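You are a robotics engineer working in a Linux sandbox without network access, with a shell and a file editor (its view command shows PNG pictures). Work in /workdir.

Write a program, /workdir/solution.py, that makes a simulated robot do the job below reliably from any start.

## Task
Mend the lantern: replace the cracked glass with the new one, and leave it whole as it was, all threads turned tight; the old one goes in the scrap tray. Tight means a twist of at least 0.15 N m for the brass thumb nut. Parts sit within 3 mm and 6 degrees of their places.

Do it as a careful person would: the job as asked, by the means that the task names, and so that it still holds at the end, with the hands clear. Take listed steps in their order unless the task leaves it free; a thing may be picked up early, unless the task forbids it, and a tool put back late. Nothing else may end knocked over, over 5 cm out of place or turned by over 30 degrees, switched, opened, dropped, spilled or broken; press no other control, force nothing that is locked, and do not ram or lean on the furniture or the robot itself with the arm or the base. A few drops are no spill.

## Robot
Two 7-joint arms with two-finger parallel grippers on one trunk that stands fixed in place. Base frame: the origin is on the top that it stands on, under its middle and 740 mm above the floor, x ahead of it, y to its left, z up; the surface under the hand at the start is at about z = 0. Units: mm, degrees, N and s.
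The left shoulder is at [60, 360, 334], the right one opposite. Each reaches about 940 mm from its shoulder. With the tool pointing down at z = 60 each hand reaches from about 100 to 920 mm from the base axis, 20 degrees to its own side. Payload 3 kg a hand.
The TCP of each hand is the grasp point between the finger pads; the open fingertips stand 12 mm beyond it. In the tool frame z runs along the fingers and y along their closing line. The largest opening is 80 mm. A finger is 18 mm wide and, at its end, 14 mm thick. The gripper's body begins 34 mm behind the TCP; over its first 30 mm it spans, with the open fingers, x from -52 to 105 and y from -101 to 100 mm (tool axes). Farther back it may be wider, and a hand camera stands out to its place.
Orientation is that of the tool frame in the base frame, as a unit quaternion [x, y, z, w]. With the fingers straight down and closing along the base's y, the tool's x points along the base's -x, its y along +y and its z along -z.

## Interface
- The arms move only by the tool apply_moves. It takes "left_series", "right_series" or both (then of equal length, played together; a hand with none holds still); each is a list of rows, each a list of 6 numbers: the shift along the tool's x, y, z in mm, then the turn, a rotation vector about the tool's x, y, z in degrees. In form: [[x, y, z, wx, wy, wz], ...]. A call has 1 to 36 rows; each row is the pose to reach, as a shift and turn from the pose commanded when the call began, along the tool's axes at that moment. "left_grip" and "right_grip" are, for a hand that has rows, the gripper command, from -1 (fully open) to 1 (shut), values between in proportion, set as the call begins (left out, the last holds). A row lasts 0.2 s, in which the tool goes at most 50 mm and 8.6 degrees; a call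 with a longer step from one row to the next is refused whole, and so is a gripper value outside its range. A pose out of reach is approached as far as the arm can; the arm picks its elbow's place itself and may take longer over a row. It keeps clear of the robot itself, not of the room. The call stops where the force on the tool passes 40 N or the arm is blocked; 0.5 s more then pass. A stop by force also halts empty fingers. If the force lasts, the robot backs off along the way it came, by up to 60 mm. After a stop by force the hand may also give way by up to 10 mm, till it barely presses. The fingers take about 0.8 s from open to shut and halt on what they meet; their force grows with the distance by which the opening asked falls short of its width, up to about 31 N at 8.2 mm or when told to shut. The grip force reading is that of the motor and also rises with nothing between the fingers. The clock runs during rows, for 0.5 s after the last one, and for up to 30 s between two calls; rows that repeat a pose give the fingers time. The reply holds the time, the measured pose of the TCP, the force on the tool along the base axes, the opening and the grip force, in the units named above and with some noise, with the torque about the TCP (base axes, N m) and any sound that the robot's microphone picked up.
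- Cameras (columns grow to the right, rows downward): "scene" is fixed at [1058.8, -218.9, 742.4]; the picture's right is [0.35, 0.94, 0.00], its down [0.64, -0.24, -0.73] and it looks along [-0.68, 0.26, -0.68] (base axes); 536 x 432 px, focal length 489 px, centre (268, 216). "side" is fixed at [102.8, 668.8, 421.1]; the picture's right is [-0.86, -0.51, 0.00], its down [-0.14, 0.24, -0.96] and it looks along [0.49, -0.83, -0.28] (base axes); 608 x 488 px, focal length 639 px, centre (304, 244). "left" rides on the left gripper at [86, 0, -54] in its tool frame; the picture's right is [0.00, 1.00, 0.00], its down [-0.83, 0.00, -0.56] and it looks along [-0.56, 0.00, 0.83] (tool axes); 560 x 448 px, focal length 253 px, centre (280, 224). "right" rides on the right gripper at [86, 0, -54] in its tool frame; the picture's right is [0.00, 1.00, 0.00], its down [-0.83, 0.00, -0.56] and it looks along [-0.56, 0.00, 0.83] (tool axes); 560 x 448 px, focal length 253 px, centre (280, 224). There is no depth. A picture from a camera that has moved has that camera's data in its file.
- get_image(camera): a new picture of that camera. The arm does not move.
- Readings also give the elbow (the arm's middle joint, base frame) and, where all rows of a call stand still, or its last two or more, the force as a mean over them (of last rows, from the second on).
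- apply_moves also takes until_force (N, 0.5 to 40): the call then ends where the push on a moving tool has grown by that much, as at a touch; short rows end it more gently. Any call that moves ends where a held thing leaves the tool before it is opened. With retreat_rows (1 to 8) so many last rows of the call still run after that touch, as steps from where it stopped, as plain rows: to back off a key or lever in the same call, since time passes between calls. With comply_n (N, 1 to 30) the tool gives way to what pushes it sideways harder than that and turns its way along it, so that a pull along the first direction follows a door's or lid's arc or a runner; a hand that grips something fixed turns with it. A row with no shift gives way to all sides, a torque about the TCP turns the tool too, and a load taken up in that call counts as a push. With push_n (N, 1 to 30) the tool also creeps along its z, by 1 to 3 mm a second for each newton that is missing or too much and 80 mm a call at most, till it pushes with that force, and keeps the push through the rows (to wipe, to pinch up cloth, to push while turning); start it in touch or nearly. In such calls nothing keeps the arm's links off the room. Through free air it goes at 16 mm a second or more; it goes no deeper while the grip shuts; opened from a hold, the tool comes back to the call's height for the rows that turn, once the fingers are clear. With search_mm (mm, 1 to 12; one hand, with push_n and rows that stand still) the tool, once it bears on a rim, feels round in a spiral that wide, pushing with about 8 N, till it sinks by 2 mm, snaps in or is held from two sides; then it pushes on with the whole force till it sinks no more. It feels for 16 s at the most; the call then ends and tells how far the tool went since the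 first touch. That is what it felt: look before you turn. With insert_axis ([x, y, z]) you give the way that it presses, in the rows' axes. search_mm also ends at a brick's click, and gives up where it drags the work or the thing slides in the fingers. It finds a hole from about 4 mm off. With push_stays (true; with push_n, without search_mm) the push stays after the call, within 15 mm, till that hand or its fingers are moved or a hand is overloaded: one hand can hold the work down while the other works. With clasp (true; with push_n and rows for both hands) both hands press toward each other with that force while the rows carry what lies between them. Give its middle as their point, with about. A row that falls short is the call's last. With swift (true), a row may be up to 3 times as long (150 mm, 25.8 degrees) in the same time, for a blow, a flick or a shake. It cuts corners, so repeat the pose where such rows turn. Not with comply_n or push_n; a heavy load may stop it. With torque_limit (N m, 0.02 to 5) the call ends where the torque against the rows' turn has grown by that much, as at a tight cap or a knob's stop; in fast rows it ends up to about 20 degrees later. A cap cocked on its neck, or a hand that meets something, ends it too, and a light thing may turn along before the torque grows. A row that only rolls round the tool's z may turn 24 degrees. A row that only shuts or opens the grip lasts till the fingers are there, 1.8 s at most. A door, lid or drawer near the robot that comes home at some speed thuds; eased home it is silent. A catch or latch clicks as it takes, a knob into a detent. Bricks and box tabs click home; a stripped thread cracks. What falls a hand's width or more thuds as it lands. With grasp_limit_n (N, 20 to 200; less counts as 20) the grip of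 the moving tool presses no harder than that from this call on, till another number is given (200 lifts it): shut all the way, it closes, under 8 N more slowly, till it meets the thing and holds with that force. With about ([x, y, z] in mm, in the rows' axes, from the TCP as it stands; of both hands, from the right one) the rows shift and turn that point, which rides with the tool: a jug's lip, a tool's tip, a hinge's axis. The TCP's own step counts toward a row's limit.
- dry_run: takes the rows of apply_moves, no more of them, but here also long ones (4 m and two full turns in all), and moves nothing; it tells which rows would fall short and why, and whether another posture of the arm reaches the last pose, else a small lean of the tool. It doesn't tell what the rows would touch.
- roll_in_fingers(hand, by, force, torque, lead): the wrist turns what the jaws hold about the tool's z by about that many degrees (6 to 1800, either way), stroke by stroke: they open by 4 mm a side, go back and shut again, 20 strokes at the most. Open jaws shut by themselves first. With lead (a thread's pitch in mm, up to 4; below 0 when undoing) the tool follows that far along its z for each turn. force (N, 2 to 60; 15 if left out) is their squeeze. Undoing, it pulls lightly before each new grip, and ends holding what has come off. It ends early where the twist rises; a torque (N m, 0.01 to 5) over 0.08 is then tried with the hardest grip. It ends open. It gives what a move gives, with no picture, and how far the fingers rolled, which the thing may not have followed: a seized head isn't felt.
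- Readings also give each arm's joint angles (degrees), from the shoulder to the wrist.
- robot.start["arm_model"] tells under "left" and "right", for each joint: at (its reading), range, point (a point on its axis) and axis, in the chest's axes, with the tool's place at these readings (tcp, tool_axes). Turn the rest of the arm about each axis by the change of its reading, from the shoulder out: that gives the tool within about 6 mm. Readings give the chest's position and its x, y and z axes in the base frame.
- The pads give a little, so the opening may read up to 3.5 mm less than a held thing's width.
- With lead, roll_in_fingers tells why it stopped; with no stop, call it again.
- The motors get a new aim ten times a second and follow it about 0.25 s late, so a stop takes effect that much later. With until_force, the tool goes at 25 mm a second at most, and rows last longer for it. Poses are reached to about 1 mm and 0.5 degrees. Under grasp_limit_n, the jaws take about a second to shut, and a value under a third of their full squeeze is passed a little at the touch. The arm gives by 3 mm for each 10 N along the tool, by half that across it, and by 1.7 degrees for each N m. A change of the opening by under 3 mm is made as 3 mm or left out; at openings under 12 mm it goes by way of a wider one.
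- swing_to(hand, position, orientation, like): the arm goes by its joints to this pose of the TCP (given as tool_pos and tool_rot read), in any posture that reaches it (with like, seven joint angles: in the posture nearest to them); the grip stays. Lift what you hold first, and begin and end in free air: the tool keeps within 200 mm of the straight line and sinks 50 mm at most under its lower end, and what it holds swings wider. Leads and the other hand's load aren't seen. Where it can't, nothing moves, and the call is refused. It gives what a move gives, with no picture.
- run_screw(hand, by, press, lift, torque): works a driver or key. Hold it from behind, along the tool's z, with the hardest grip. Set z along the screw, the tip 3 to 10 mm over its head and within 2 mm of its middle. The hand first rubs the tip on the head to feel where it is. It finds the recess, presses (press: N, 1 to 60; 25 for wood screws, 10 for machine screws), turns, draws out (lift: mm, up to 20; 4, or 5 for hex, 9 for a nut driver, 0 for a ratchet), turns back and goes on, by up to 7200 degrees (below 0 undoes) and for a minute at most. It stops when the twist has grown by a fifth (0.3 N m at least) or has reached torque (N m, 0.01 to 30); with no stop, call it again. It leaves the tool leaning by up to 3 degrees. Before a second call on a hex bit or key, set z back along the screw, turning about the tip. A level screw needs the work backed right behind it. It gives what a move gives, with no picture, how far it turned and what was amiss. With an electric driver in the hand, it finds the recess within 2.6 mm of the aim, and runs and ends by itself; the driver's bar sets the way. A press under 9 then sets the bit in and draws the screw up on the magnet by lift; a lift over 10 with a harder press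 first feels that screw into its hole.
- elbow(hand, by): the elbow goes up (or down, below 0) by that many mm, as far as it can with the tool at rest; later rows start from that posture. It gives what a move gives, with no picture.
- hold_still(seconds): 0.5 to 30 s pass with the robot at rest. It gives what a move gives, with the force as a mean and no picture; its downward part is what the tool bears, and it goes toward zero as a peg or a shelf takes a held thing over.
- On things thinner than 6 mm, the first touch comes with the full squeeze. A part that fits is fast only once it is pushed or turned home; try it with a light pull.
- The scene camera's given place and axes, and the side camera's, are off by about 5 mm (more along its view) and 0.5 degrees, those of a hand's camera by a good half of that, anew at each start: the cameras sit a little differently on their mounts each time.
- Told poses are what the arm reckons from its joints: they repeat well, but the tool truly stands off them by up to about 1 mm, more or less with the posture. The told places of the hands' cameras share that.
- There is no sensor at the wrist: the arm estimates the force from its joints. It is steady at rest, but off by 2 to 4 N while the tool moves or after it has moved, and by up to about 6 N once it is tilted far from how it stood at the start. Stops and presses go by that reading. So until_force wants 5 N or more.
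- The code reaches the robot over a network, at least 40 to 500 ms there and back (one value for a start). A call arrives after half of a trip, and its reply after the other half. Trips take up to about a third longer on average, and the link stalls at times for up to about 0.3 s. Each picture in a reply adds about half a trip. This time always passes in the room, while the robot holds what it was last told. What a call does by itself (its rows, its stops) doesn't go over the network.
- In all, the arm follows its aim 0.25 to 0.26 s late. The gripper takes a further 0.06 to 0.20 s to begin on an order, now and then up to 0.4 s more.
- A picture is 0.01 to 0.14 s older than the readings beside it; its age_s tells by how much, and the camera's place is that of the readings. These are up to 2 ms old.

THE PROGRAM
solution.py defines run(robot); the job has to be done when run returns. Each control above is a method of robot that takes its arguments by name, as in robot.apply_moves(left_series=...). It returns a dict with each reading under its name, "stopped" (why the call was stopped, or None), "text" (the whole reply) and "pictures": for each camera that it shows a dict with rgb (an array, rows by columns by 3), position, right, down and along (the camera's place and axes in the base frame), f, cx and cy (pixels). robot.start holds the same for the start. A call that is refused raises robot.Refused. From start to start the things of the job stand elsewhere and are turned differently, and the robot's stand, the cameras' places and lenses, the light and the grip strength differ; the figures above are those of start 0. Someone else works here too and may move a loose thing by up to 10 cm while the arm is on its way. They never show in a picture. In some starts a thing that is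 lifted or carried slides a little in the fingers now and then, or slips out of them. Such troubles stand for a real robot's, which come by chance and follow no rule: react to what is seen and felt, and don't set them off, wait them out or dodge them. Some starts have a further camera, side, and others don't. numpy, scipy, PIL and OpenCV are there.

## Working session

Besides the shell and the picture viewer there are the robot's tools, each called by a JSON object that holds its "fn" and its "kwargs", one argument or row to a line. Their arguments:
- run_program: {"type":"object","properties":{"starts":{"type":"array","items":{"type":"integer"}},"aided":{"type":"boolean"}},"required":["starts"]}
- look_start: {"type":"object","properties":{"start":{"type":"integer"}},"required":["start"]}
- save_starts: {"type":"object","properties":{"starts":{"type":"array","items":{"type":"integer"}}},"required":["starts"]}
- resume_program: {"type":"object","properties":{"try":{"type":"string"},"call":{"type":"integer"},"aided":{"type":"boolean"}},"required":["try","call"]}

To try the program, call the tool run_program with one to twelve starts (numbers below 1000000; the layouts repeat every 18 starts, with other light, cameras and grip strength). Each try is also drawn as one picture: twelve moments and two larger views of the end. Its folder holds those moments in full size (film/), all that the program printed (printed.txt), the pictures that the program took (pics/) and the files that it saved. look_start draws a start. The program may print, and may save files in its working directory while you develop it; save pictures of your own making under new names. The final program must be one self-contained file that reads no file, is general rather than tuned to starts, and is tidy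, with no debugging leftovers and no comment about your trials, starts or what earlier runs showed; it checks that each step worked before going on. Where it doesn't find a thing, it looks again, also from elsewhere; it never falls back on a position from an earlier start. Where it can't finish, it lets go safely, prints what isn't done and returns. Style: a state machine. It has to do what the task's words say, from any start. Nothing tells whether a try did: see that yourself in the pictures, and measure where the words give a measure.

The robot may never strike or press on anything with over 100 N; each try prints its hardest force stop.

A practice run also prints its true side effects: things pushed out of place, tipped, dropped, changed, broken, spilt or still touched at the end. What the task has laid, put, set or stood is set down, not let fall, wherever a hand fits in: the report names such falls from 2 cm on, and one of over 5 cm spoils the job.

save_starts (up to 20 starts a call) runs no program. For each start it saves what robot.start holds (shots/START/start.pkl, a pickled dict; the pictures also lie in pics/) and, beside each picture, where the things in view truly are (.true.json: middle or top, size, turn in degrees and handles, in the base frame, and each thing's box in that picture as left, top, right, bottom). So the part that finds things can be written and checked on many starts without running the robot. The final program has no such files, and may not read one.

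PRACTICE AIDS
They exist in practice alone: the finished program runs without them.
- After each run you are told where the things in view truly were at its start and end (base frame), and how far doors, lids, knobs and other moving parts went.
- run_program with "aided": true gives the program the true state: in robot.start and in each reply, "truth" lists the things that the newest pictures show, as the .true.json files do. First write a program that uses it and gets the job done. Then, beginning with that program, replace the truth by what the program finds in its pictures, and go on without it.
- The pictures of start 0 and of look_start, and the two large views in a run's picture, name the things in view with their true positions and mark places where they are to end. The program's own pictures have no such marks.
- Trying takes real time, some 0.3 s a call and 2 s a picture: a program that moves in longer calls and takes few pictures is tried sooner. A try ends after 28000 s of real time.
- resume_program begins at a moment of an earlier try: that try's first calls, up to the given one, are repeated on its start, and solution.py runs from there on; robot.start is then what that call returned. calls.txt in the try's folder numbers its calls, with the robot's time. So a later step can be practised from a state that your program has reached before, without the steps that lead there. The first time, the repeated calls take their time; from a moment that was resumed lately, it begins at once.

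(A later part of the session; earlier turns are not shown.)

View /workdir/v/a.png

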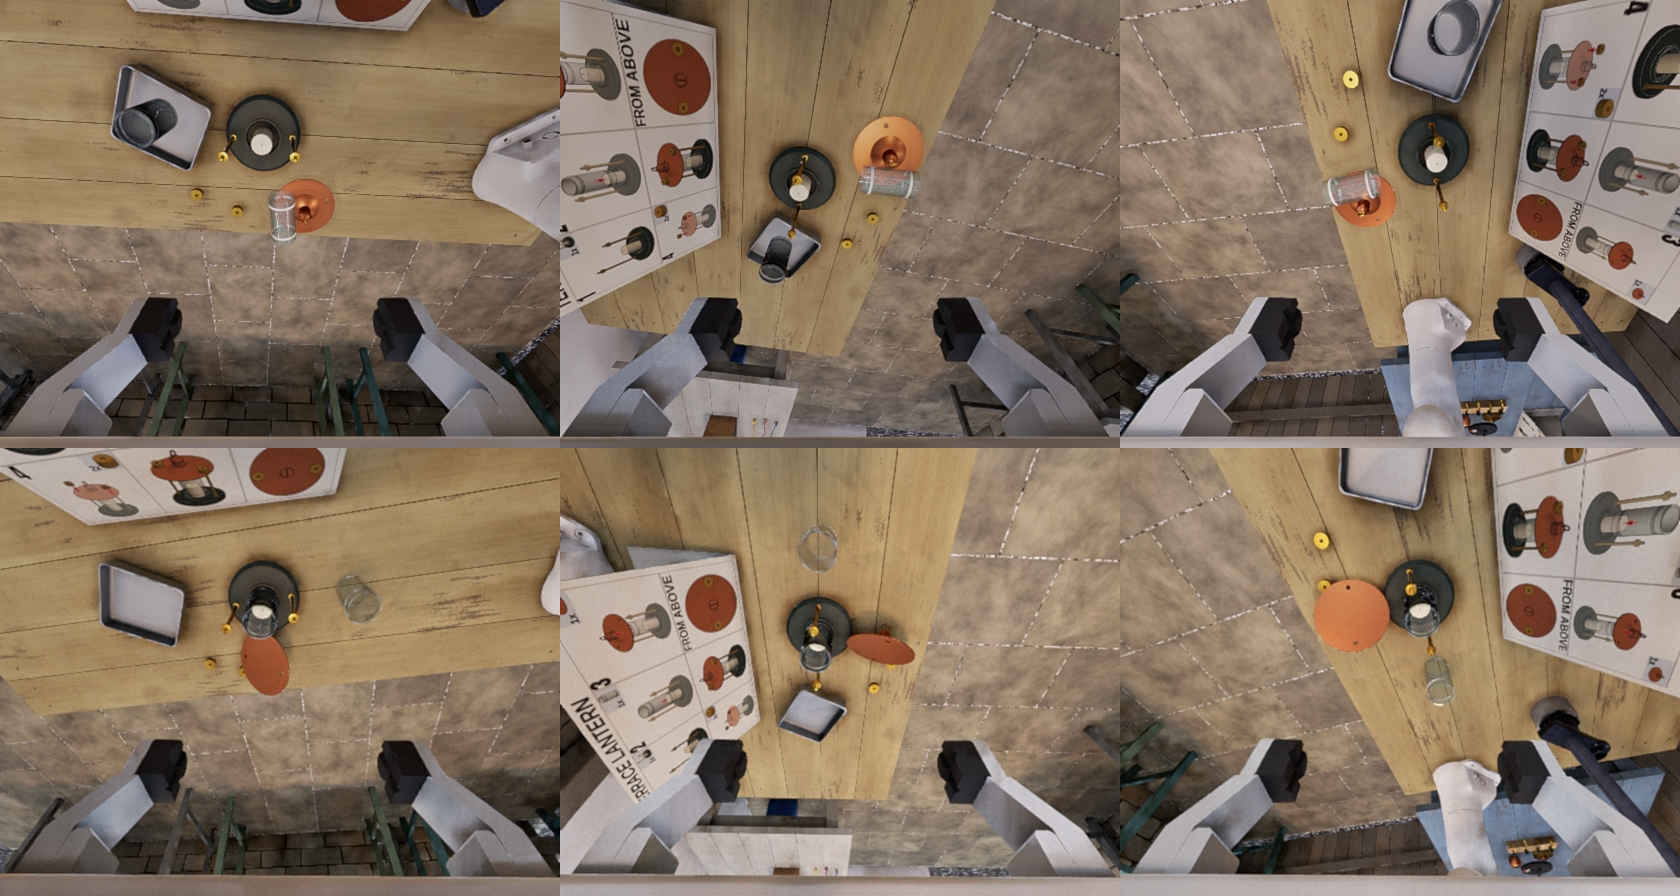

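```bash
cd /workdir; ls; ls dev; wc -l dev/p*.py; cat dev/p0_head.py dev/p1_view.py
```

```text
dev
pics
runs
shots
solution.py
start0
v
ba.py
build.py
e1.py
e10.py
e2.py
e3.py
e4.py
e5.py
e6.py
e7.py
e8.py
e9.py
e9lib.py
ed.py
geo.py
lg.py
mont.py
nt.py
p0_head.py
p1_view.py
p2_find.py
p3_arm.py
p4_place.py
p5_job.py
p9_dev.py
sh.py
sn.py
t1.py
t2.py
vw.py
x1.py
x2.py
x3.py
xlib.py
  107 dev/p0_head.py
  297 dev/p1_view.py
  188 dev/p2_find.py
  236 dev/p3_arm.py
  276 dev/p4_place.py
  479 dev/p5_job.py
   97 dev/p9_dev.py
 1680 total
"""Mend the lantern: nuts off, roof off, old glass to the tray, new glass in, roof on, nuts tight.

Lengths are in mm and angles in degrees, in the base frame unless said otherwise.  The "yaw" of a
hand that points down is the direction in which its camera looks.
"""
import copy
from collections import Counter, namedtuple
from enum import Enum

import cv2
import numpy as np
from scipy import ndimage
from scipy.spatial.transform import Rotation

# The parts.  A part's own frame has its origin in the middle of its underside.
FOOT_R, FOOT_EDGE, FOOT_H = 70.8, 10.0, 18.0
SEAT_R, SEAT_TOP, CANDLE_R, CANDLE_TOP = 33.0, 26.0, 18.0, 76.0
ROD_OFFSET, ROD_R, COLLAR_R, COLLAR_TOP, THREAD_TOP, ROD_TOP = 55.0, 3.0, 7.8, 128.0, 137.0, 142.0
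ROOF_R, ROOF_T, ROOF_HOLE_R, CHIMNEY_R, CHIMNEY_TOP, ROOF_H = 70.8, 3.0, 4.1, 14.0, 47.0, 65.0
NUT_R, NUT_H, NUT_HOLE_R, PITCH = 12.6, 12.0, 3.1, 1.0
NUT_SEAT = COLLAR_TOP + ROOF_T
GLASS_R, GLASS_BORE_R, GLASS_H, GLASS_BANDS = 28.0, 24.3, 110.0, ((15.0, 20.0), (91.4, 96.4))
TRAY_SIZE, TRAY_FLOOR, TRAY_H = (150.0, 130.0), 4.0, 35.0
LEAFLET_SIZE = (420.0, 193.0, 265.0)
MAST = ((0.0, 0.0, 20.0), (-140.0, 0.0, 750.0), 45.0)

UP = np.array([0.0, 0.0, 1.0])


# ---------------------------------------------------------------------------------- geometry

def wrap(angle):
    return (angle + 180.0) % 360.0 - 180.0


def heading(angle):
    """Level unit vector(s) at the given angle(s)."""
    a = np.radians(angle)
    return np.stack([np.cos(a), np.sin(a), np.zeros_like(a)], -1)


def bearing(vector):
    return np.degrees(np.arctan2(vector[..., 1], vector[..., 0]))


def length(vector):
    return np.linalg.norm(vector, axis=-1)


def at_height(point, z):
    return np.array([point[0], point[1], z], float)


def turn(rotation_vector):
    return Rotation.from_rotvec(rotation_vector, degrees=True).as_matrix()


def ring(radius, z, count, centre=(0.0, 0.0)):
    return at_height(centre, z) + radius * heading(np.arange(count) * 360.0 / count)


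def grid(centre, reach, step):
    """Points of a level square grid about a centre."""
    ticks = np.arange(-reach, reach + step / 2, step)
    x, y = np.meshgrid(ticks + centre[0], ticks + centre[1], indexing="ij")
    return np.stack([x.ravel(), y.ravel(), np.zeros(x.size)], -1)


class Pose:
    """A place and an orientation."""

    def __init__(self, place, axes=None):
        self.place = np.array(place, float)
        self.axes = np.eye(3) if axes is None else np.array(axes, float)

    @staticmethod
    def upright(place, yaw=0.0):
        return Pose(place, turn(yaw * UP))

    @staticmethod
    def downward(place, yaw):
        """The pose of a hand that points straight down."""
        return Pose(place, turn(yaw * UP) @ np.diag([-1.0, 1.0, -1.0]))

    def __call__(self, points):
        return np.asarray(points) @ self.axes.T + self.place

    def __mul__(self, other):
        return Pose(self(other.place), self.axes @ other.axes)

    def inverse(self):
        return Pose(-self.place @ self.axes, self.axes.T)

    def shifted(self, by):
        return Pose(self.place + by, self.axes)

    def raised(self, by):
        return self.shifted(by * UP)

    @property
    def yaw(self):
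        return float(bearing(self.axes[:, 1]) - 90.0)

    @property
    def tilt(self):
        return float(np.degrees(np.arccos(np.clip(self.axes[2, 2], -1, 1))))


# ---------------------------------------------------------------------------------- pictures

# Mixes of red, green and blue that are high on a material and low on what lies round it.
CHANNELS = {"brass": (0, 1, -1), "copper": (1, -1, 0), "not copper": (-1, 1, 0), "iron": (-1, 0, 0.5),
            "dark": (-0.5, -0.5, 0), "frost": (-0.5, 0, 1)}


def log_colour(rgb):
    """Redness, yellowness and brightness, as logarithms."""
    logs = np.log(cv2.GaussianBlur(rgb, (0, 0), 0.7) + 8.0)
    return np.dstack([logs[..., 0] - logs[..., 1], logs[..., 1] - logs[..., 2], logs.mean(-1)])


def wood_colour(rgb):
    """The commonest yellowish colour of a picture: the table's, under this camera's cast."""
    colours = log_colour(rgb.astype(np.float32)).reshape(-1, 3)
    counts, reds, yellows = np.histogram2d(colours[:, 0], colours[:, 1], (40, 24), ((-0.1, 0.3), (0.2, 0.44)))
    i, j = np.unravel_index(ndimage.gaussian_filter(counts, 1.5).argmax(), counts.shape)
    near = length(colours[:, :2] - [reds[i], yellows[j]]) < 0.04
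    return np.median(colours[near], axis=0) if near.any() else np.array([0.13, 0.3, 5.0])


class Camera:
    """What is learnt about a camera: the error of its told mount, and the table's colour in it."""

    def __init__(self):
        self.mount = np.zeros(6)
        self.wood = None
        self.calibrated = False


class View:
    """A picture, with what hides things in it: the robot's limbs (two ends and a radius each), the hand
    that carries the camera, and that hand's load (clouds of points)."""

    def __init__(self, picture, camera, limbs=(), tool=None, opening=0.0, load=()):
        self.rgb = picture["rgb"].astype(np.float32)
        axes = np.array([picture["right"], picture["down"], picture["along"]]).T
        self.told = Pose(picture["position"], Rotation.from_matrix(axes).as_matrix())
        self.focal = picture["f"]
        self.centre = np.array([picture["cx"], picture["cy"]]) - 0.5
        self.camera, self.limbs, self.tool, self.opening, self.load = camera, limbs, tool, opening, load
        self.wood = wood_colour(self.rgb) if camera.wood is None else camera.wood
        self.maps = {}

    def showing_load(self):
        view = copy.copy(self)
        view.load, view.maps = (), {name: values for name, values in self.maps.items() if name != "open"}
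        return view

    def eye(self, mount=None):
        mount = self.camera.mount if mount is None else mount
        return self.told * Pose(mount[:3], turn(mount[3:]))

    def project(self, points, mount=None):
        seen = self.eye(mount).inverse()(points)
        return seen[..., :2] / np.maximum(seen[..., 2:], 1e-3) * self.focal + self.centre

    def onto_plane(self, pixels, z):
        eye = self.eye()
        flat = (np.asarray(pixels, float) - self.centre) / self.focal
        rays = np.concatenate([flat, np.ones(flat.shape[:-1] + (1,))], -1) @ eye.axes.T
        return eye.place + rays * ((z - eye.place[2]) / np.minimum(rays[..., 2:], -1e-3))

    def map(self, name):
        if name not in self.maps:
            self.maps[name] = np.ascontiguousarray(self.make_map(name), np.float32)
        return self.maps[name]

    def make_map(self, name):
        if name in CHANNELS:
            return cv2.GaussianBlur(self.rgb @ np.float32(CHANNELS[name]), (0, 0), 0.6)
        if name == "colour":
            return log_colour(self.rgb) - self.wood
        if name == "open":
            return self.open_area()
        red, yellow, bright = np.moveaxis(self.map("colour"), -1, 0)
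        if name == "is wood":
            return (abs(red - 0.01) < 0.08) & (abs(yellow - 0.03) < 0.1) & (bright > -0.9)
        if name == "is copper":
            return (red > 0.11) & (yellow < red + 0.15) & (yellow > -0.15)
        if name == "is smoky":
            return (bright < -0.5) & (red < 0.03)
        if name == "is brass":
            return (yellow > 0.3) & (yellow > red + 0.2)
        if name == "is dark":
            return (bright < -0.45) & (red < 0.0) & (yellow < -0.1)
        if name == "is grey":
            return (yellow < -0.19) & (red < 0.02)
        if name == "is paper":
            return (yellow < -0.17) & (red < 0.02) & (bright > -0.3)
        if name == "streak":
            blue = np.log(self.map("frost").clip(-20) + 80.0)
            hat = cv2.morphologyEx(blue, cv2.MORPH_TOPHAT, cv2.getStructuringElement(cv2.MORPH_ELLIPSE, (9, 9)))
            return cv2.GaussianBlur(np.clip(hat / 0.25, 0.0, 1.0), (0, 0), 1.2)
        raise KeyError(name)

    def open_area(self):
        """One where the picture is not hidden by the robot."""
        ball = np.r_[ring(1.0, 0.0, 8), ring(0.7, 0.7, 6), ring(0.7, -0.7, 6)]
        bodies = [(np.linspace(start, end, 4)[:, None] + radius * ball).reshape(-1, 3) for start, end, radius in self.limbs]
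        if self.tool is not None:
            gap, slack = self.opening / 2, 0.5 if self.camera.calibrated else 6.0
            boxes = [((-9, 9), (side * gap, side * (gap + 14)), (-10, 12)) for side in (-1, 1)]
            boxes += [((-11, 11), (side * (gap + 4), side * (gap + 30)), (-45, -10)) for side in (-1, 1)]
            boxes += [((-30, 22), (-100, 100), (-50, -36))]
            for box in boxes:
                spans = [(min(span) - slack, max(span) + slack) for span in box]
                bodies.append(self.tool(np.stack(np.meshgrid(*spans), -1).reshape(-1, 3)))
        area = np.zeros(self.rgb.shape[:2], np.uint8)
        area[2:-2, 2:-2] = 1
        for points in bodies + list(self.load):
            points = points[self.eye().inverse()(points)[:, 2] > 10.0]
            if len(points):
                cv2.fillConvexPoly(area, cv2.convexHull(self.project(points).astype(np.int32)), 0)
        return area

    def read(self, name, pixels, method=cv2.INTER_LINEAR):
        """A map's values at pixels (an array of any shape by 2); zero outside the picture."""
        count = int(np.prod(pixels.shape[:-1]))
        flat = np.zeros((-(-count // 1024) * 1024, 2), np.float32)
        flat[:count] = pixels.reshape(-1, 2).clip(-99, 9999)
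        values = cv2.remap(self.map(name), flat.reshape(-1, 1024, 2), None, method)
        return values.ravel()[:count].reshape(pixels.shape[:-1])


def share(views, name, points):
    """For each row of points: the mean of a map over those in sight, and what part of them is in sight."""
    total = sightings = 0.0
    for view in views:
        pixels = view.project(points)
        in_sight = view.read("open", pixels)
        total = total + view.read(name, pixels) * in_sight
        sightings = sightings + in_sight
    seen = np.minimum(sightings, 1.0).mean(-1)
    return (total / np.maximum(sightings, 1.0)).mean(-1) / np.maximum(seen, 0.4), seen


# ---------------------------------------------------------------------------------- fitting outlines

# An edge belongs to an upright cylinder: its outline round both ends ("rim") or its two sides
# ("wall"), with the channel higher inside; or a stripe of any colour round its wall ("band") or on
# its top ("lip").  A solid hides what lies behind it.  A shape is taken as seen when, in each
# channel, the share of the edges in sight that match is enough; its last edge must be in sight.
Edge = namedtuple("Edge", "kind channel x radius bottom top count")
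Solid = namedtuple("Solid", "x radius bottom top")
Shape = namedtuple("Shape", "edges solids enough")
Matches = namedtuple("Matches", "points pixels normals found slack channels")
Fit = namedtuple("Fit", "pose support good")

NUT = Shape([Edge("rim", "change", 0, NUT_R, 0, NUT_H, 32), Edge("rim", "change", 0, NUT_R, NUT_H, NUT_H, 48),
             Edge("rim", "dark", 0, NUT_HOLE_R, NUT_H, NUT_H, 16)], [], 0.68)
ROD_TIP = Shape([Edge("wall", "brass", 0, ROD_R, NUT_SEAT + 2, ROD_TOP - 3, 24)], [], 0.6)
ROOF = Shape([Edge("rim", "copper", 0, ROOF_R, 0, ROOF_T, 90)]
             + [Edge("rim", "not copper", x, ROOF_HOLE_R, ROOF_T, ROOF_T, 20) for x in (-ROD_OFFSET, ROD_OFFSET)],
             [Solid(0, CHIMNEY_R + 1, 10, CHIMNEY_TOP), Solid(0, 9, CHIMNEY_TOP, ROOF_H), Solid(0, 24, 5, 10)], 0.4)
GLASS = Shape([Edge("band", "any", 0, GLASS_R, low, high, 48) for low, high in GLASS_BANDS]
              + [Edge("lip", "any", 0, GLASS_R, GLASS_H, GLASS_H, 48)], [], 0.42)


def lantern_shape(roof, nuts, glass):
    """The lantern with or without roof and glass.  nuts gives for each rod the height of its nut, or None."""
    edges, solids = [Edge("rim", "iron", 0, FOOT_R, 0, FOOT_EDGE, 72)], [Solid(0, CANDLE_R + 2, FOOT_H, CANDLE_TOP)]
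    if glass:
        solids.append(Solid(0, GLASS_R + 2, FOOT_H, COLLAR_TOP))
    if roof:
        solids += [Solid(s.x, s.radius, s.bottom + COLLAR_TOP, s.top + COLLAR_TOP) for s in ROOF.solids]
        solids.append(Solid(0, ROOF_R + 2, COLLAR_TOP, NUT_SEAT - 1))
    if nuts == [NUT_SEAT, NUT_SEAT]:
        edges.append(Edge("rim", "copper", 0, ROOF_R, COLLAR_TOP, NUT_SEAT, 60))
    for x, z in zip((ROD_OFFSET, -ROD_OFFSET), nuts):
        if z is not None:
            edges.append(Edge("rim", "brass", x, NUT_R, z + NUT_H, z + NUT_H, 40))
        elif roof:
            edges.append(ROD_TIP.edges[0]._replace(x=x))
        else:
            edges.append(Edge("rim", "brass", x, COLLAR_R, COLLAR_TOP, COLLAR_TOP, 40))
            solids.append(Solid(x, ROD_R + 0.5, COLLAR_TOP + 1, ROD_TOP))
    return Shape(edges, solids, 0.35)


def outline(edge, eye):
    """Points of an edge as seen from an eye, with tangents and the way outward (a stripe's half width)."""
    centre, angles = np.array([edge.x, 0.0, 0.0]), np.arange(edge.count) * 360.0 / edge.count
    if edge.kind == "wall":
        graze = np.degrees(np.arccos(min(edge.radius / length((eye - centre)[:2]), 1.0)))
        radial = heading(bearing(eye - centre) + graze * np.resize([1, -1], edge.count))
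        heights = np.linspace(edge.bottom, edge.top, edge.count)[:, None] * UP
        return centre + edge.radius * radial + heights, np.tile(UP, (edge.count, 1)), radial
    radial = heading(angles)
    base, tangent = centre + edge.radius * radial, np.cross(UP, radial)
    if edge.kind == "rim":
        facing = ((eye - base) * radial).sum(-1) > 0
        return base + np.where(facing, edge.bottom, edge.top)[:, None] * UP, tangent, radial
    half = ((edge.top - edge.bottom) * UP + (edge.kind == "lip") * (GLASS_R - GLASS_BORE_R) * radial) / 2
    return base + edge.top * UP - half, tangent, half


def hidden(points, eye, solids):
    behind = np.zeros(len(points), bool)
    rise = eye[2] - points[:, 2]
    for solid in solids:
        for z in np.linspace(solid.bottom, solid.top, 6):
            part = (z - points[:, 2]) / np.where(abs(rise) < 1e-6, 1e-6, rise)
            crossing = points + part[:, None] * (eye - points)
            behind |= (part > 0) & (part < 1) & (np.hypot(crossing[:, 0] - solid.x, crossing[:, 1]) < solid.radius)
    return behind


def edge_strength(view, edge, places, normals, widths):
    """How much an edge shows at places in a picture (points by steps by 2)."""
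    def fall(name, at):
        return (view.read(name, at - 0.8 * normals[:, None], cv2.INTER_CUBIC)
                - view.read(name, at + 0.8 * normals[:, None], cv2.INTER_CUBIC))
    if edge.channel == "change":
        return length(np.stack([fall(name, places) for name in ("brass", "copper", "dark")], -1))
    if edge.channel != "any":
        return fall(edge.channel, places)
    half = (normals * np.maximum(widths, 1.2)[:, None])[:, None]
    first, second = (np.stack([fall(name, places + side * half) for name in ("dark", "frost")], -1) for side in (-1, 1))
    return (length(first - second) - 0.7 * length(first + second)) / 2


def find_edges(view, shape, pose, mount, reach):
    """Looks across the expected edges for the real ones."""
    eye = pose.inverse()(view.eye(mount).place)
    steps = np.arange(-reach - 0.5, reach + 0.51, 0.5)
    results = []
    for edge in shape.edges:
        points, tangent, outward = outline(edge, eye)
        pixels = view.project(pose(points), mount)
        along = view.project(pose(points + 0.1 * tangent), mount) - pixels
        normals = along[:, ::-1] * [1, -1] / np.maximum(length(along), 1e-9)[:, None]
        out = ((view.project(pose(points + outward), mount) - pixels) * normals).sum(-1)
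        normals *= np.sign(out)[:, None]
        keep = (view.read("open", pixels) > 0.99) & ~hidden(points, eye, shape.solids)
        keep &= abs(out) > (0.6 if edge.channel == "any" else 0.1)
        if not keep.any():
            continue
        points, pixels, normals = points[keep], pixels[keep], normals[keep]
        strength = edge_strength(view, edge, pixels[:, None] + steps[:, None] * normals[:, None], normals, abs(out[keep]))
        peak = (strength[:, 1:-1] * np.exp(-0.5 * (steps[1:-1] / reach) ** 2)).argmax(-1) + 1
        before, top, after = (strength[np.arange(len(peak)), peak + k] for k in (-1, 0, 1))
        offset = steps[peak] + (0.25 * (before - after) / np.minimum(before - 2 * top + after, -1e-6)).clip(-0.5, 0.5)
        found = (top > 5.0) & (top >= 0.93 * np.maximum(before, after))
        slack = np.maximum(0.6 * view.focal / length(points - eye), 1.0)
        results.append((points, pixels + offset[:, None] * normals, normals, found, slack, [edge.channel] * len(found)))
    return Matches(*[np.concatenate(column) for column in zip(*results)]) if results else None


def fit(views, shape, pose, freedom, reach=8.0, camera=None):
    """Moves a pose till the shape's edges lie on those in the views.

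    freedom says how far the pose may be off: three shifts and three turns along the part's own axes.
    With a camera, its mount is fitted too.
    """
    spread = np.r_[freedom, [10.0] * 3 + [1.0] * 3 if camera else [0.0] * 6]
    free = np.flatnonzero(spread)
    values = np.r_[np.zeros(6), camera.mount if camera else np.zeros(6)]

    def unpack(v):
        return pose * Pose(v[:3], turn(v[3:6])), v[6:] if camera else None

    def misses(v, sights):
        moved, mount = unpack(v)
        return np.concatenate([((view.project(moved(m.points), mount) - m.pixels) * m.normals).sum(-1) for view, m in sights])

    for width in (reach, reach, max(reach / 2, 2.5), max(reach / 4, 2.5), 2.5):
        sights = [(view, find_edges(view, shape, *unpack(values), width)) for view in views]
        sights = [sight for sight in sights if sight[1]]
        if not sights:
            return Fit(pose, 0.0, False)
        found = np.concatenate([m.found for _, m in sights])
        for softness in (1.0, 0.6, 0.3, 0.2):
            miss = misses(values, sights)
            slopes = np.stack([(misses(values + 0.01 * np.eye(12)[k], sights) - miss) / 0.01 for k in free], -1)
            weighted = slopes.T * (found / (1.0 + (miss / (softness * width)) ** 2))
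            prior = 1.0 / spread[free] ** 2
            values[free] -= np.linalg.solve(weighted @ slopes + np.diag(prior), weighted @ miss + prior * values[free])
    match = found & (abs(misses(values, sights)) < np.concatenate([m.slack for _, m in sights]))
    channels = np.concatenate([m.channels for _, m in sights])
    support = min([match[channels == name].mean() for name in set(channels) if (channels == name).sum() >= 10], default=0.0)
    good = (support >= shape.enough and len(match) >= 0.2 * sum(edge.count for edge in shape.edges)
            and (channels == shape.edges[-1].channel).sum() >= 10)
    if camera and good:
        camera.mount, camera.calibrated = values[6:], True
    return Fit(unpack(values)[0], float(support), good)


def best_fit(views, shape, poses, freedom, reach=8.0):
    return max((fit(views, shape, pose, freedom, reach) for pose in poses), key=lambda result: (result.good, result.support))


STANDING = (20, 20, 0, 0, 0, 0)
STANDING_TURNED = (20, 20, 0, 0, 0, 20)
SCREWED = (10, 10, 10, 0, 0, 0)
```

```bash
cd /workdir; cat dev/p2_find.py
```

```text
# ---------------------------------------------------------------------------------- finding things

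WORK_CENTRE, WORK_REACH = np.array([350.0, 0.0, 0.0]), 700.0


def best_place(score, centre, reach, step, yaws=(0.0,), allowed=None):
    """The allowed upright pose with the highest score(places, yaw): on a grid, then on a finer one."""
    best = (0.0, at_height(centre, 0), 0.0)
    places, yaw_step = grid(centre, reach, step), (yaws[1] - yaws[0] if len(yaws) > 1 else 0.0)
    for _ in range(2):
        places = places[allowed(places)] if allowed else places
        for yaw in yaws if len(places) else ():
            values = score(places, yaw)
            if values.max() > best[0]:
                best = (float(values.max()), places[values.argmax()], float(yaw))
        places = grid(best[1], step, step / 4)
        yaws = np.unique(best[2] + yaw_step * np.linspace(-1, 1, 9))
    return Pose.upright(best[1], best[2]), best[0]


def toward_eye(view, places, radius, z, angles):
    """Points round each place, at the given angles from the side that faces the camera."""
    return places[:, None] + radius * heading(bearing(view.eye().place - places)[:, None] + angles) + z * UP


def find_lantern(views, centre=WORK_CENTRE, reach=WORK_REACH):
    """The closed lantern: a copper disc of the roof's size with the dark foot showing beneath it."""
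    def score(places, _):
        total = 0.0
        for view in views:
            inside = share([view], "is copper", places[:, None] + ring(58, NUT_SEAT, 20))[0]
            outside = share([view], "is copper", places[:, None] + ring(90, NUT_SEAT, 20))[0]
            foot = share([view], "is dark", toward_eye(view, places, 62, 12, np.linspace(-40, 40, 6)))[0]
            total = total + (inside - outside).clip(0) * (0.25 + 0.75 * foot)
        return total
    return best_place(score, centre, reach, 10.0)


def find_foot(views, centre, reach):
    """The lantern in any state, by its dark foot with the table round it."""
    def score(places, _):
        total = 0.0
        for view in views:
            side = np.linspace(-70, 70, 12)
            inside = share([view], "is dark", toward_eye(view, places, 64, 12, side))[0]
            outside = share([view], "is dark", toward_eye(view, places, 82, 0, side))[0]
            total = total + (inside - outside).clip(0)
        return total / len(views)
    return best_place(score, centre, reach, 6.0)


def find_rod_line(views, place):
    """The yaw (of two opposite ones) at which both nuts show on the closed lantern."""
    yaws = np.arange(0.0, 180.0, 1.0)
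    patch = np.concatenate([ring(radius, NUT_SEAT + NUT_H, 6) for radius in (3.5, 7.0)])
    values = sum(share(views, "is brass", at_height(place, 0) + side * ROD_OFFSET * heading(yaws)[:, None] + patch)[0]
                 for side in (-1, 1))
    return float(yaws[ndimage.gaussian_filter1d(values, 2.0, mode="wrap").argmax()])


def rectangle(half_x, half_y, z, count):
    """Points along the sides of a rectangle, short of its corners."""
    t, one = np.linspace(-0.8, 0.8, count), np.ones(count)
    sides = np.concatenate([np.c_[t, one], np.c_[t, -one], np.c_[one, t], np.c_[-one, t]])
    return np.c_[sides * [half_x, half_y], np.full(len(sides), z)]


def find_tray(views, centre, reach, allowed):
    """A grey rectangle of the tray's size with the table round it."""
    x, y = TRAY_SIZE[0] / 2, TRAY_SIZE[1] / 2
    inside = np.r_[rectangle(x - 9, y - 9, TRAY_H, 4), rectangle(x / 2, y / 2, 20, 2)]
    outside = np.r_[rectangle(x + 12, y + 12, TRAY_H, 4), rectangle(x + 12, y + 12, 0, 4)]

    def score(places, yaw):
        spin = Pose.upright(np.zeros(3), yaw)
        grey, seen = share(views, "is grey", places[:, None] + spin(inside))
        return grey * share(views, "is wood", places[:, None] + spin(outside))[0] * seen
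    return best_place(score, centre, reach, 14.0, np.arange(0.0, 180.0, 20.0), allowed)


def find_leaflet(views, lantern):
    """The leaning sheet, by its white border and the table before it.  It faces along its own -y."""
    width, depth, height = LEAFLET_SIZE

    def face(across, up):
        across, up = np.broadcast_arrays(across, up)
        return np.stack([across * width / 2, (up - 0.5) * depth, up * height], -1)

    along, rising = np.linspace(-0.9, 0.9, 8), np.linspace(0.1, 0.9, 5)
    inside = np.r_[face(along, 0.05), face(-0.93, rising), face(0.93, rising), face(along[::2], 0.5)]
    before = face(along, 0.0) - [0, 14, 0]
    beside = np.r_[face(-1.08, rising), face(1.08, rising)]

    def score(places, yaw):
        spin = Pose.upright(np.zeros(3), yaw)
        fronts = [view for view in views if (view.eye().place - lantern.place) @ spin([0, -height, depth]) > 0]
        faces_lantern = (lantern.place - places) @ spin.axes[:, 1] < -depth / 2 - FOOT_R
        values = np.zeros(len(places))
        if fronts and faces_lantern.any():
            chosen = places[faces_lantern, None]
            white, seen = share(fronts, "is paper", chosen + spin(inside))
            values[faces_lantern] = ((white - 0.6 * share(fronts, "is paper", chosen + spin(beside))[0]).clip(0)
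                                     * share(fronts, "is wood", chosen + spin(before))[0] * seen)
        return values
    return best_place(score, lantern.place, 420.0, 16.0, np.arange(0.0, 360.0, 8.0))


def find_new_glass(views, centre, reach, allowed):
    """Upright: thin pale rings, one over the other, with the table round them."""
    rings = [(GLASS_R, np.mean(band)) for band in GLASS_BANDS] + [(GLASS_R - 2, GLASS_H)]
    on = np.concatenate([ring(radius, z, 14) for radius, z in rings])
    beside = np.concatenate([ring(radius + 10, z, 14) for radius, z in rings])
    around = np.r_[ring(GLASS_R + 16, 0, 8), ring(GLASS_R + 16, GLASS_H, 8)]

    def score(places, _):
        streak, seen = share(views, "streak", places[:, None] + on)
        wood = share(views, "is wood", places[:, None] + around)[0]
        return (streak - share(views, "streak", places[:, None] + beside)[0]) * (wood / 0.6).clip(0, 1) * seen
    return best_place(score, centre, reach, 4.0, allowed=allowed)


def find_old_glass(views, centre, reach, allowed):
    """Upright: a dark column of the glass's size."""
    def score(places, _):
        total = 0.0
        for view in views:
            def wall(radius, angles):
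                return np.concatenate([toward_eye(view, places, radius, z, angles) for z in (6, 30, 60, 90)], 1)
            total = total + (share([view], "is smoky", wall(GLASS_R - 4, np.array([-75, -30, 30, 75])))[0]
                             - share([view], "is smoky", wall(GLASS_R + 8, np.array([-75, 75])))[0]).clip(0)
        return total / len(views)
    return best_place(score, centre, reach, 4.0, allowed=allowed)


def find_disc(views, name, radius, z, centre, reach, allowed):
    """A level disc of one material, with none of it close round it."""
    inside, outside = ring(0.7 * radius, z, 12), ring(1.1 * radius + 7, z, 12)

    def score(places, _):
        within, seen = share(views, name, places[:, None] + inside)
        return (within - share(views, name, places[:, None] + outside)[0]) * seen
    return best_place(score, centre, reach, radius / 4 if radius < 30 else 8.0, allowed=allowed)


def find_nut(views, centre, reach, allowed):
    return find_disc(views, "is brass", NUT_R, NUT_H, centre, reach, allowed)


def find_roof(views, centre, reach, allowed):
    pose, score = find_disc(views, "is copper", ROOF_R, ROOF_T, centre, reach, allowed)
    place = fit(views, ROOF._replace(edges=ROOF.edges[:1]), pose, STANDING, 16.0).pose.place
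    turns = [Pose.upright(place, yaw) for yaw in np.arange(0.0, 180.0, 7.5)]
    return best_fit(views, ROOF, turns, STANDING_TURNED, 6.0).pose, score


class TableMap:
    """Where the views show bare table, and how far each place is from anything else."""
    REACH, STEP = 600.0, 5.0

    def __init__(self, views, centre):
        self.corner = centre[:2] - self.REACH
        places = grid(centre, self.REACH, self.STEP)
        side = int(round(np.sqrt(len(places))))
        self.places = places.reshape(side, side, 3)
        wood = np.zeros((side, side), bool)
        for view in views:
            seen = share([view], "is wood", places[:, None])[0].reshape(side, side)
            wood |= ndimage.uniform_filter(seen, 5) > 0.55
        self.wood = ndimage.binary_opening(wood, iterations=3)
        labels, count = ndimage.label(self.wood)
        if count:
            self.wood = labels == np.bincount(labels[self.wood]).argmax()
        hull = np.zeros((side, side), np.uint8)
        if self.wood.any():
            cv2.fillConvexPoly(hull, cv2.convexHull(np.argwhere(self.wood)[:, ::-1].astype(np.int32)), 1)
        self.to_edge = ndimage.distance_transform_edt(np.pad(hull, 1))[1:-1, 1:-1] * self.STEP

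    def lookup(self, table, places):
        cells = np.round((np.asarray(places)[..., :2] - self.corner) / self.STEP).astype(int).clip(0, len(table) - 1)
        return table[cells[..., 0], cells[..., 1]]

    def edge_distance(self, places):
        return self.lookup(self.to_edge, places)

    def bare(self, places):
        return self.lookup(self.wood, places)
```

```bash
cd /workdir; cat dev/p3_arm.py
```

```text
# ---------------------------------------------------------------------------------- clearance

# What stands in the room: a rectangle widened by a radius, whose top rises from front to back.
Block = namedtuple("Block", "pose half_x half_y radius front back")


def post(place, radius, top):
    return Block(Pose.upright(at_height(place, 0)), 0.0, 0.0, radius, top, top)


def lift_needed(discs, blocks, margin):
    """How far level discs (x, y, z, radius) must rise to clear the blocks; below 0 where they do."""
    floor = np.full(discs.shape[:-1], -1000.0)
    reach = discs[..., 3] + margin
    for block in blocks:
        local = block.pose.inverse()(discs[..., :3])
        near = length((abs(local[..., :2]) - [block.half_x, block.half_y]).clip(0)) < block.radius + reach
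        part = ((local[..., 1] + reach + block.half_y) / max(2 * block.half_y, 1.0)).clip(0, 1)
        floor = np.where(near, np.maximum(floor, block.front + (block.back - block.front) * part), floor)
    return (floor + 0.6 * margin - discs[..., 2]).max(-1)


# ---------------------------------------------------------------------------------- the arms

class Trouble(Exception):
    """A step did not work."""


def line(start, end, step, turn_step=7.5):
    """Poses along the straight way from a pose (left out) to another."""
    shift = end.place - start.place
    rotation = Rotation.from_matrix(end.axes @ start.axes.T).as_rotvec(degrees=True)
    count = int(max(length(shift) / step, length(rotation) / turn_step)) + 1
    return [Pose(start.place + t * shift, turn(t * rotation) @ start.axes) for t in np.arange(1, count + 1) / count]


class Arm:
    """One arm with its hand and camera.  The aim is the pose last commanded."""
    UPPER_ARM, FOREARM, WRIST_BACK, WRIST_UP = 326.6, 392.8, 88.0, 207.0
    MAX_ROWS, WIDE, MARGIN, SLIDE = 36, 80.0, 14.0, 9.0

    def __init__(self, robot, readings, side):
        self.robot, self.readings, self.side = robot, readings, side
        self.outward = 1.0 if side == "left" else -1.0
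        model = readings["arm_model"][side]
        self.shoulder = Pose(readings["chest position"], np.array(readings["chest axes"]).T)(model["point"][1])
        self.roll_range = model["range"][6]
        self.camera, self.aim, self.load, self.parked = Camera(), self.pose, None, None

    def reading(self, name):
        return np.array(self.readings[f"{self.side}_{name}"], float)

    @property
    def pose(self):
        return Pose(self.reading("tool_pos"), Rotation.from_quat(self.reading("tool_rot")).as_matrix())

    @property
    def opening(self):
        return float(self.reading("grip_width"))

    def polar(self, place):
        """Distance and direction of a place from the shoulder, seen from above."""
        offset = at_height(place, 0) - at_height(self.shoulder, 0)
        return float(length(offset)), float(bearing(offset))

    def roll(self, pose):
        """About what the last joint reads at a pose."""
        middle = np.mean(self.roll_range)
        return middle + wrap(self.outward * (pose.yaw - self.polar(pose.place)[1]) - middle)

    def wrist(self, pose):
        return pose([0, 0, -self.WRIST_UP]) - self.WRIST_BACK * heading(self.polar(pose.place)[1])

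    def spans(self, pose):
        """Whether a pose lies in the arm's range, the rest of the robot left aside."""
        return (self.polar(pose.place)[0] > 270 and 265 < length(self.wrist(pose) - self.shoulder) < 700
                and self.roll_range[0] + 3 < self.roll(pose) < self.roll_range[1] - 3)

    def limbs(self, whole):
        """The arm's fixed column or all of it, as it hides things in pictures."""
        foot, elbow, wrist = at_height(self.shoulder, 40), self.reading("elbow"), self.wrist(self.pose)
        limbs = [(foot - [30, 0, 0], foot, 95), (at_height(foot, 100), self.shoulder, 80)]
        if whole:
            limbs += [(self.shoulder, elbow, 80), (elbow, wrist, 70), (wrist, self.pose([0, 0, -60]), 90)]
        return limbs

    def discs(self, pose, opening, slide=0.0):
        """The underside of hand, forearm and load at a pose, if the load slides down by so much."""
        hand = [(0, side * (opening / 2 + out), z, radius) for side in (-1, 1) for out, z, radius in ((7, 12, 11), (17, -10, 14))]
        hand += [(0, y, -34, 32) for y in np.linspace(-69, 69, 5)]
        hand += [(-26, 0, -34, 26), (55, 0, -34, 26), (80, 0, -34, 26), (0, 0, -80, 60), (0, 0, -105, 90)]
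        discs = [np.r_[pose(disc[:3]), disc[3]] for disc in hand]
        wrist = self.wrist(pose)
        span = length(self.shoulder - wrist)
        along = (self.shoulder - wrist) / span
        across = (UP - along * along[2]) / length(along[:2])
        cosine = np.clip((self.FOREARM ** 2 + span ** 2 - self.UPPER_ARM ** 2) / (2 * self.FOREARM * span), -1, 1)
        forearm = cosine * along + np.sqrt(1 - cosine ** 2) * across
        discs += [np.r_[wrist + out * forearm + aside * np.cross(along, across) - 62 * UP, 55]
                  for out in np.linspace(0, self.FOREARM, 6) for aside in ((-75, 0, 75) if out < 170 else (0,))]
        if self.load:
            carried = pose * self.load.held
            sag = self.load.radius * np.sin(np.radians(carried.tilt)) + slide
            discs += [np.r_[carried([0, 0, z]) - sag * UP, self.load.radius] for z in np.linspace(0, self.load.height, 3)]
        return np.array(discs)

    def rows(self, poses):
        rows, last = [], np.zeros(3)
        for pose in poses:
            step = self.aim.inverse() * pose
            rotation = Rotation.from_matrix(step.axes).as_rotvec(degrees=True)
            other_way = rotation * (1 - 360.0 / max(length(rotation), 1e-9))
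            last = min(rotation, other_way, key=lambda way: length(way - last))
            rows.append([round(float(value), 3) + 0.0 for value in np.r_[step.place, last]])
        return rows

    def call(self, control, **arguments):
        try:
            reply = getattr(self.robot, control)(**arguments)
        except self.robot.Refused as refusal:
            raise Trouble(f"{control} was refused: {refusal}") from refusal
        self.readings.update(reply)
        return reply

    def can(self, poses):
        """Whether the robot itself finds a way through the poses in reach and clear of its body."""
        chosen = np.unique(np.linspace(0, len(poses) - 1, self.MAX_ROWS).round().astype(int))
        try:
            reply = self.robot.dry_run(**{f"{self.side}_series": self.rows([poses[i] for i in chosen])})
        except self.robot.Refused:
            return False
        return "every row is in reach" in reply["text"]

    def play(self, poses, opening=None, **options):
        """Sends the tool through poses.  Tells whether a limit given in the options ended the move."""
        self.parked, feeling = None, bool(options)
        if opening is not None:
            options[f"{self.side}_grip"] = float(np.clip(1 - 2 * opening / self.WIDE, -1, 1))
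        for first in range(0, len(poses), self.MAX_ROWS):
            batch = poses[first:first + self.MAX_ROWS]
            reply = self.call("apply_moves", **{f"{self.side}_series": self.rows(batch)}, **options)
            astray = length(self.pose.place - batch[-1].place) > 8.0
            self.aim = self.pose if reply["stopped"] or astray or "push_n" in options else batch[-1]
            if self.load and not self.load.fits(self.opening):
                raise Trouble(f"the {self.load.name} left the fingers")
            if reply["stopped"] and feeling:
                return True
            if reply["stopped"] or (astray and not feeling):
                raise Trouble(f"the {self.side} arm did not get there: {reply['stopped'] or 'out of reach'}")
        return False

    def grip(self, opening):
        self.play([self.aim], opening)

    def move(self, goal, step=25.0):
        self.play(line(self.aim, goal, step) + [goal])

    def settle(self, goal):
        """Moves to a pose in free air, and corrects for what the arm falls short."""
        for _ in range(3):
            self.aim = self.pose
            self.move(goal, 15.0)
            if length(self.pose.place - goal.place) < 0.35:
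                break

    def feel(self, rise, step, force=6.0):
        """Moves up or down till it meets something, and tells whether it did."""
        return self.play(line(self.aim, self.aim.raised(rise), step), until_force=force)

    def rolled(self, yaw, step=23.5):
        """Poses that only roll the hand from its aim to a yaw."""
        angle = wrap(self.aim.yaw - yaw)
        count = int(abs(angle) / step) + 1
        return [self.aim * Pose(np.zeros(3), turn(angle * t * UP)) for t in np.arange(1, count + 1) / count]

    def route(self, goal, blocks, detour, opening):
        """Poses from the aim to a goal: round the shoulder, and over the blocks with a margin.

        A load is carried no higher than it has to be; an empty hand stays up till it is there.
        """
        start, step = self.aim, 24.0 if self.load else 36.0
        (r0, a0), (r1, a1) = self.polar(start.place), self.polar(goal.place)
        spin = a1 - a0 + self.outward * (self.roll(goal) - self.roll(start))
        leans = [Rotation.from_matrix(Pose.downward(p.place, p.yaw).axes.T @ p.axes).as_rotvec(degrees=True)
                 for p in (start, goal)]
        way = abs(r1 - r0) + np.pi * abs(detour) + np.radians(abs(a1 - a0)) * (max(r0, r1) + abs(detour))
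        count = int(max(way / step, (abs(spin) + length(leans[1] - leans[0])) / 8.0)) + 1
        poses = []
        for t in np.linspace(0, 1, count + 1):
            place = self.shoulder + (r0 + t * (r1 - r0) + detour * np.sin(np.pi * t)) * heading(a0 + t * (a1 - a0))
            z = (min if self.load else max)(start.place[2], goal.place[2])
            poses.append(Pose.downward(at_height(place, z), start.yaw + t * spin)
                         * Pose(np.zeros(3), turn(leans[0] + t * (leans[1] - leans[0]))))
        discs = np.array([self.discs(pose, opening, self.SLIDE) for pose in poses])
        lifts = ndimage.maximum_filter1d(lift_needed(discs, blocks, self.MARGIN).clip(0), 3)
        lifts = np.minimum(np.maximum.accumulate(lifts), np.maximum.accumulate(lifts[::-1])[::-1])
        path = [start]
        for pose in [pose.raised(lift) for pose, lift in zip(poses, lifts)] + [goal]:
            rise = pose.place[2] - path[-1].place[2]
            if abs(rise) > 10.0:
                corner = path[-1].raised(rise) if rise > 0 else pose.raised(-rise)
                path += line(path[-1], corner, 1.3 * step, 8.3) + [corner]
            path += line(path[-1], pose, 1.3 * step, 8.3)
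        return path[1:] + [goal]

    def plan(self, poses, blocks, opening):
        """A way to the first of some poses from which the others can be reached too, or None."""
        if not all(self.spans(pose) for pose in poses):
            return None
        far = length(poses[0].place[:2] - self.aim.place[:2]) > 80
        paths = [self.route(poses[0], blocks, detour, opening) for detour in ((0, -90, 90, -180) if far else (0,))]
        paths.sort(key=lambda path: max(pose.place[2] for pose in path) + 1.5 * len(path))
        for path in paths:
            if all(self.spans(pose) for pose in path[2:]) and self.can(path + poses[1:]):
                return path
        return None

    def parkings(self, target):
        """Poses in which this arm leaves a place to the other, the best first.  The last is off to its side.

        For a place close by, it stands in line with it: the shoulder's bulges then do not point toward it.
        """
        distance, toward = self.polar(target)
        stands = [(angle, radius, z) for angle, radius, z in ((wrap(toward + 180), 600, 500), (toward, 500, 700))
                  if distance < 300 and -60 < self.outward * angle < 115]
        stands.append((self.outward * np.clip(self.outward * toward + 95, 10, 50), 430, 400))
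        return [Pose.downward(at_height(self.shoulder + radius * heading(angle), z), angle) for angle, radius, z in stands]

    def park(self, pose):
        self.move(Pose(at_height(self.aim.place, max(self.aim.place[2], 380.0)), self.aim.axes), 36.0)
        posture = [float(-self.outward * pose.yaw), 0.0, 0.0, 100.0, 0.0, 70.0, 0.0]
        self.call("swing_to", hand=self.side, position=pose.place.tolist(),
                  orientation=Rotation.from_matrix(pose.axes).as_quat().tolist(), like=posture)
        self.aim, self.parked = self.pose, pose
```

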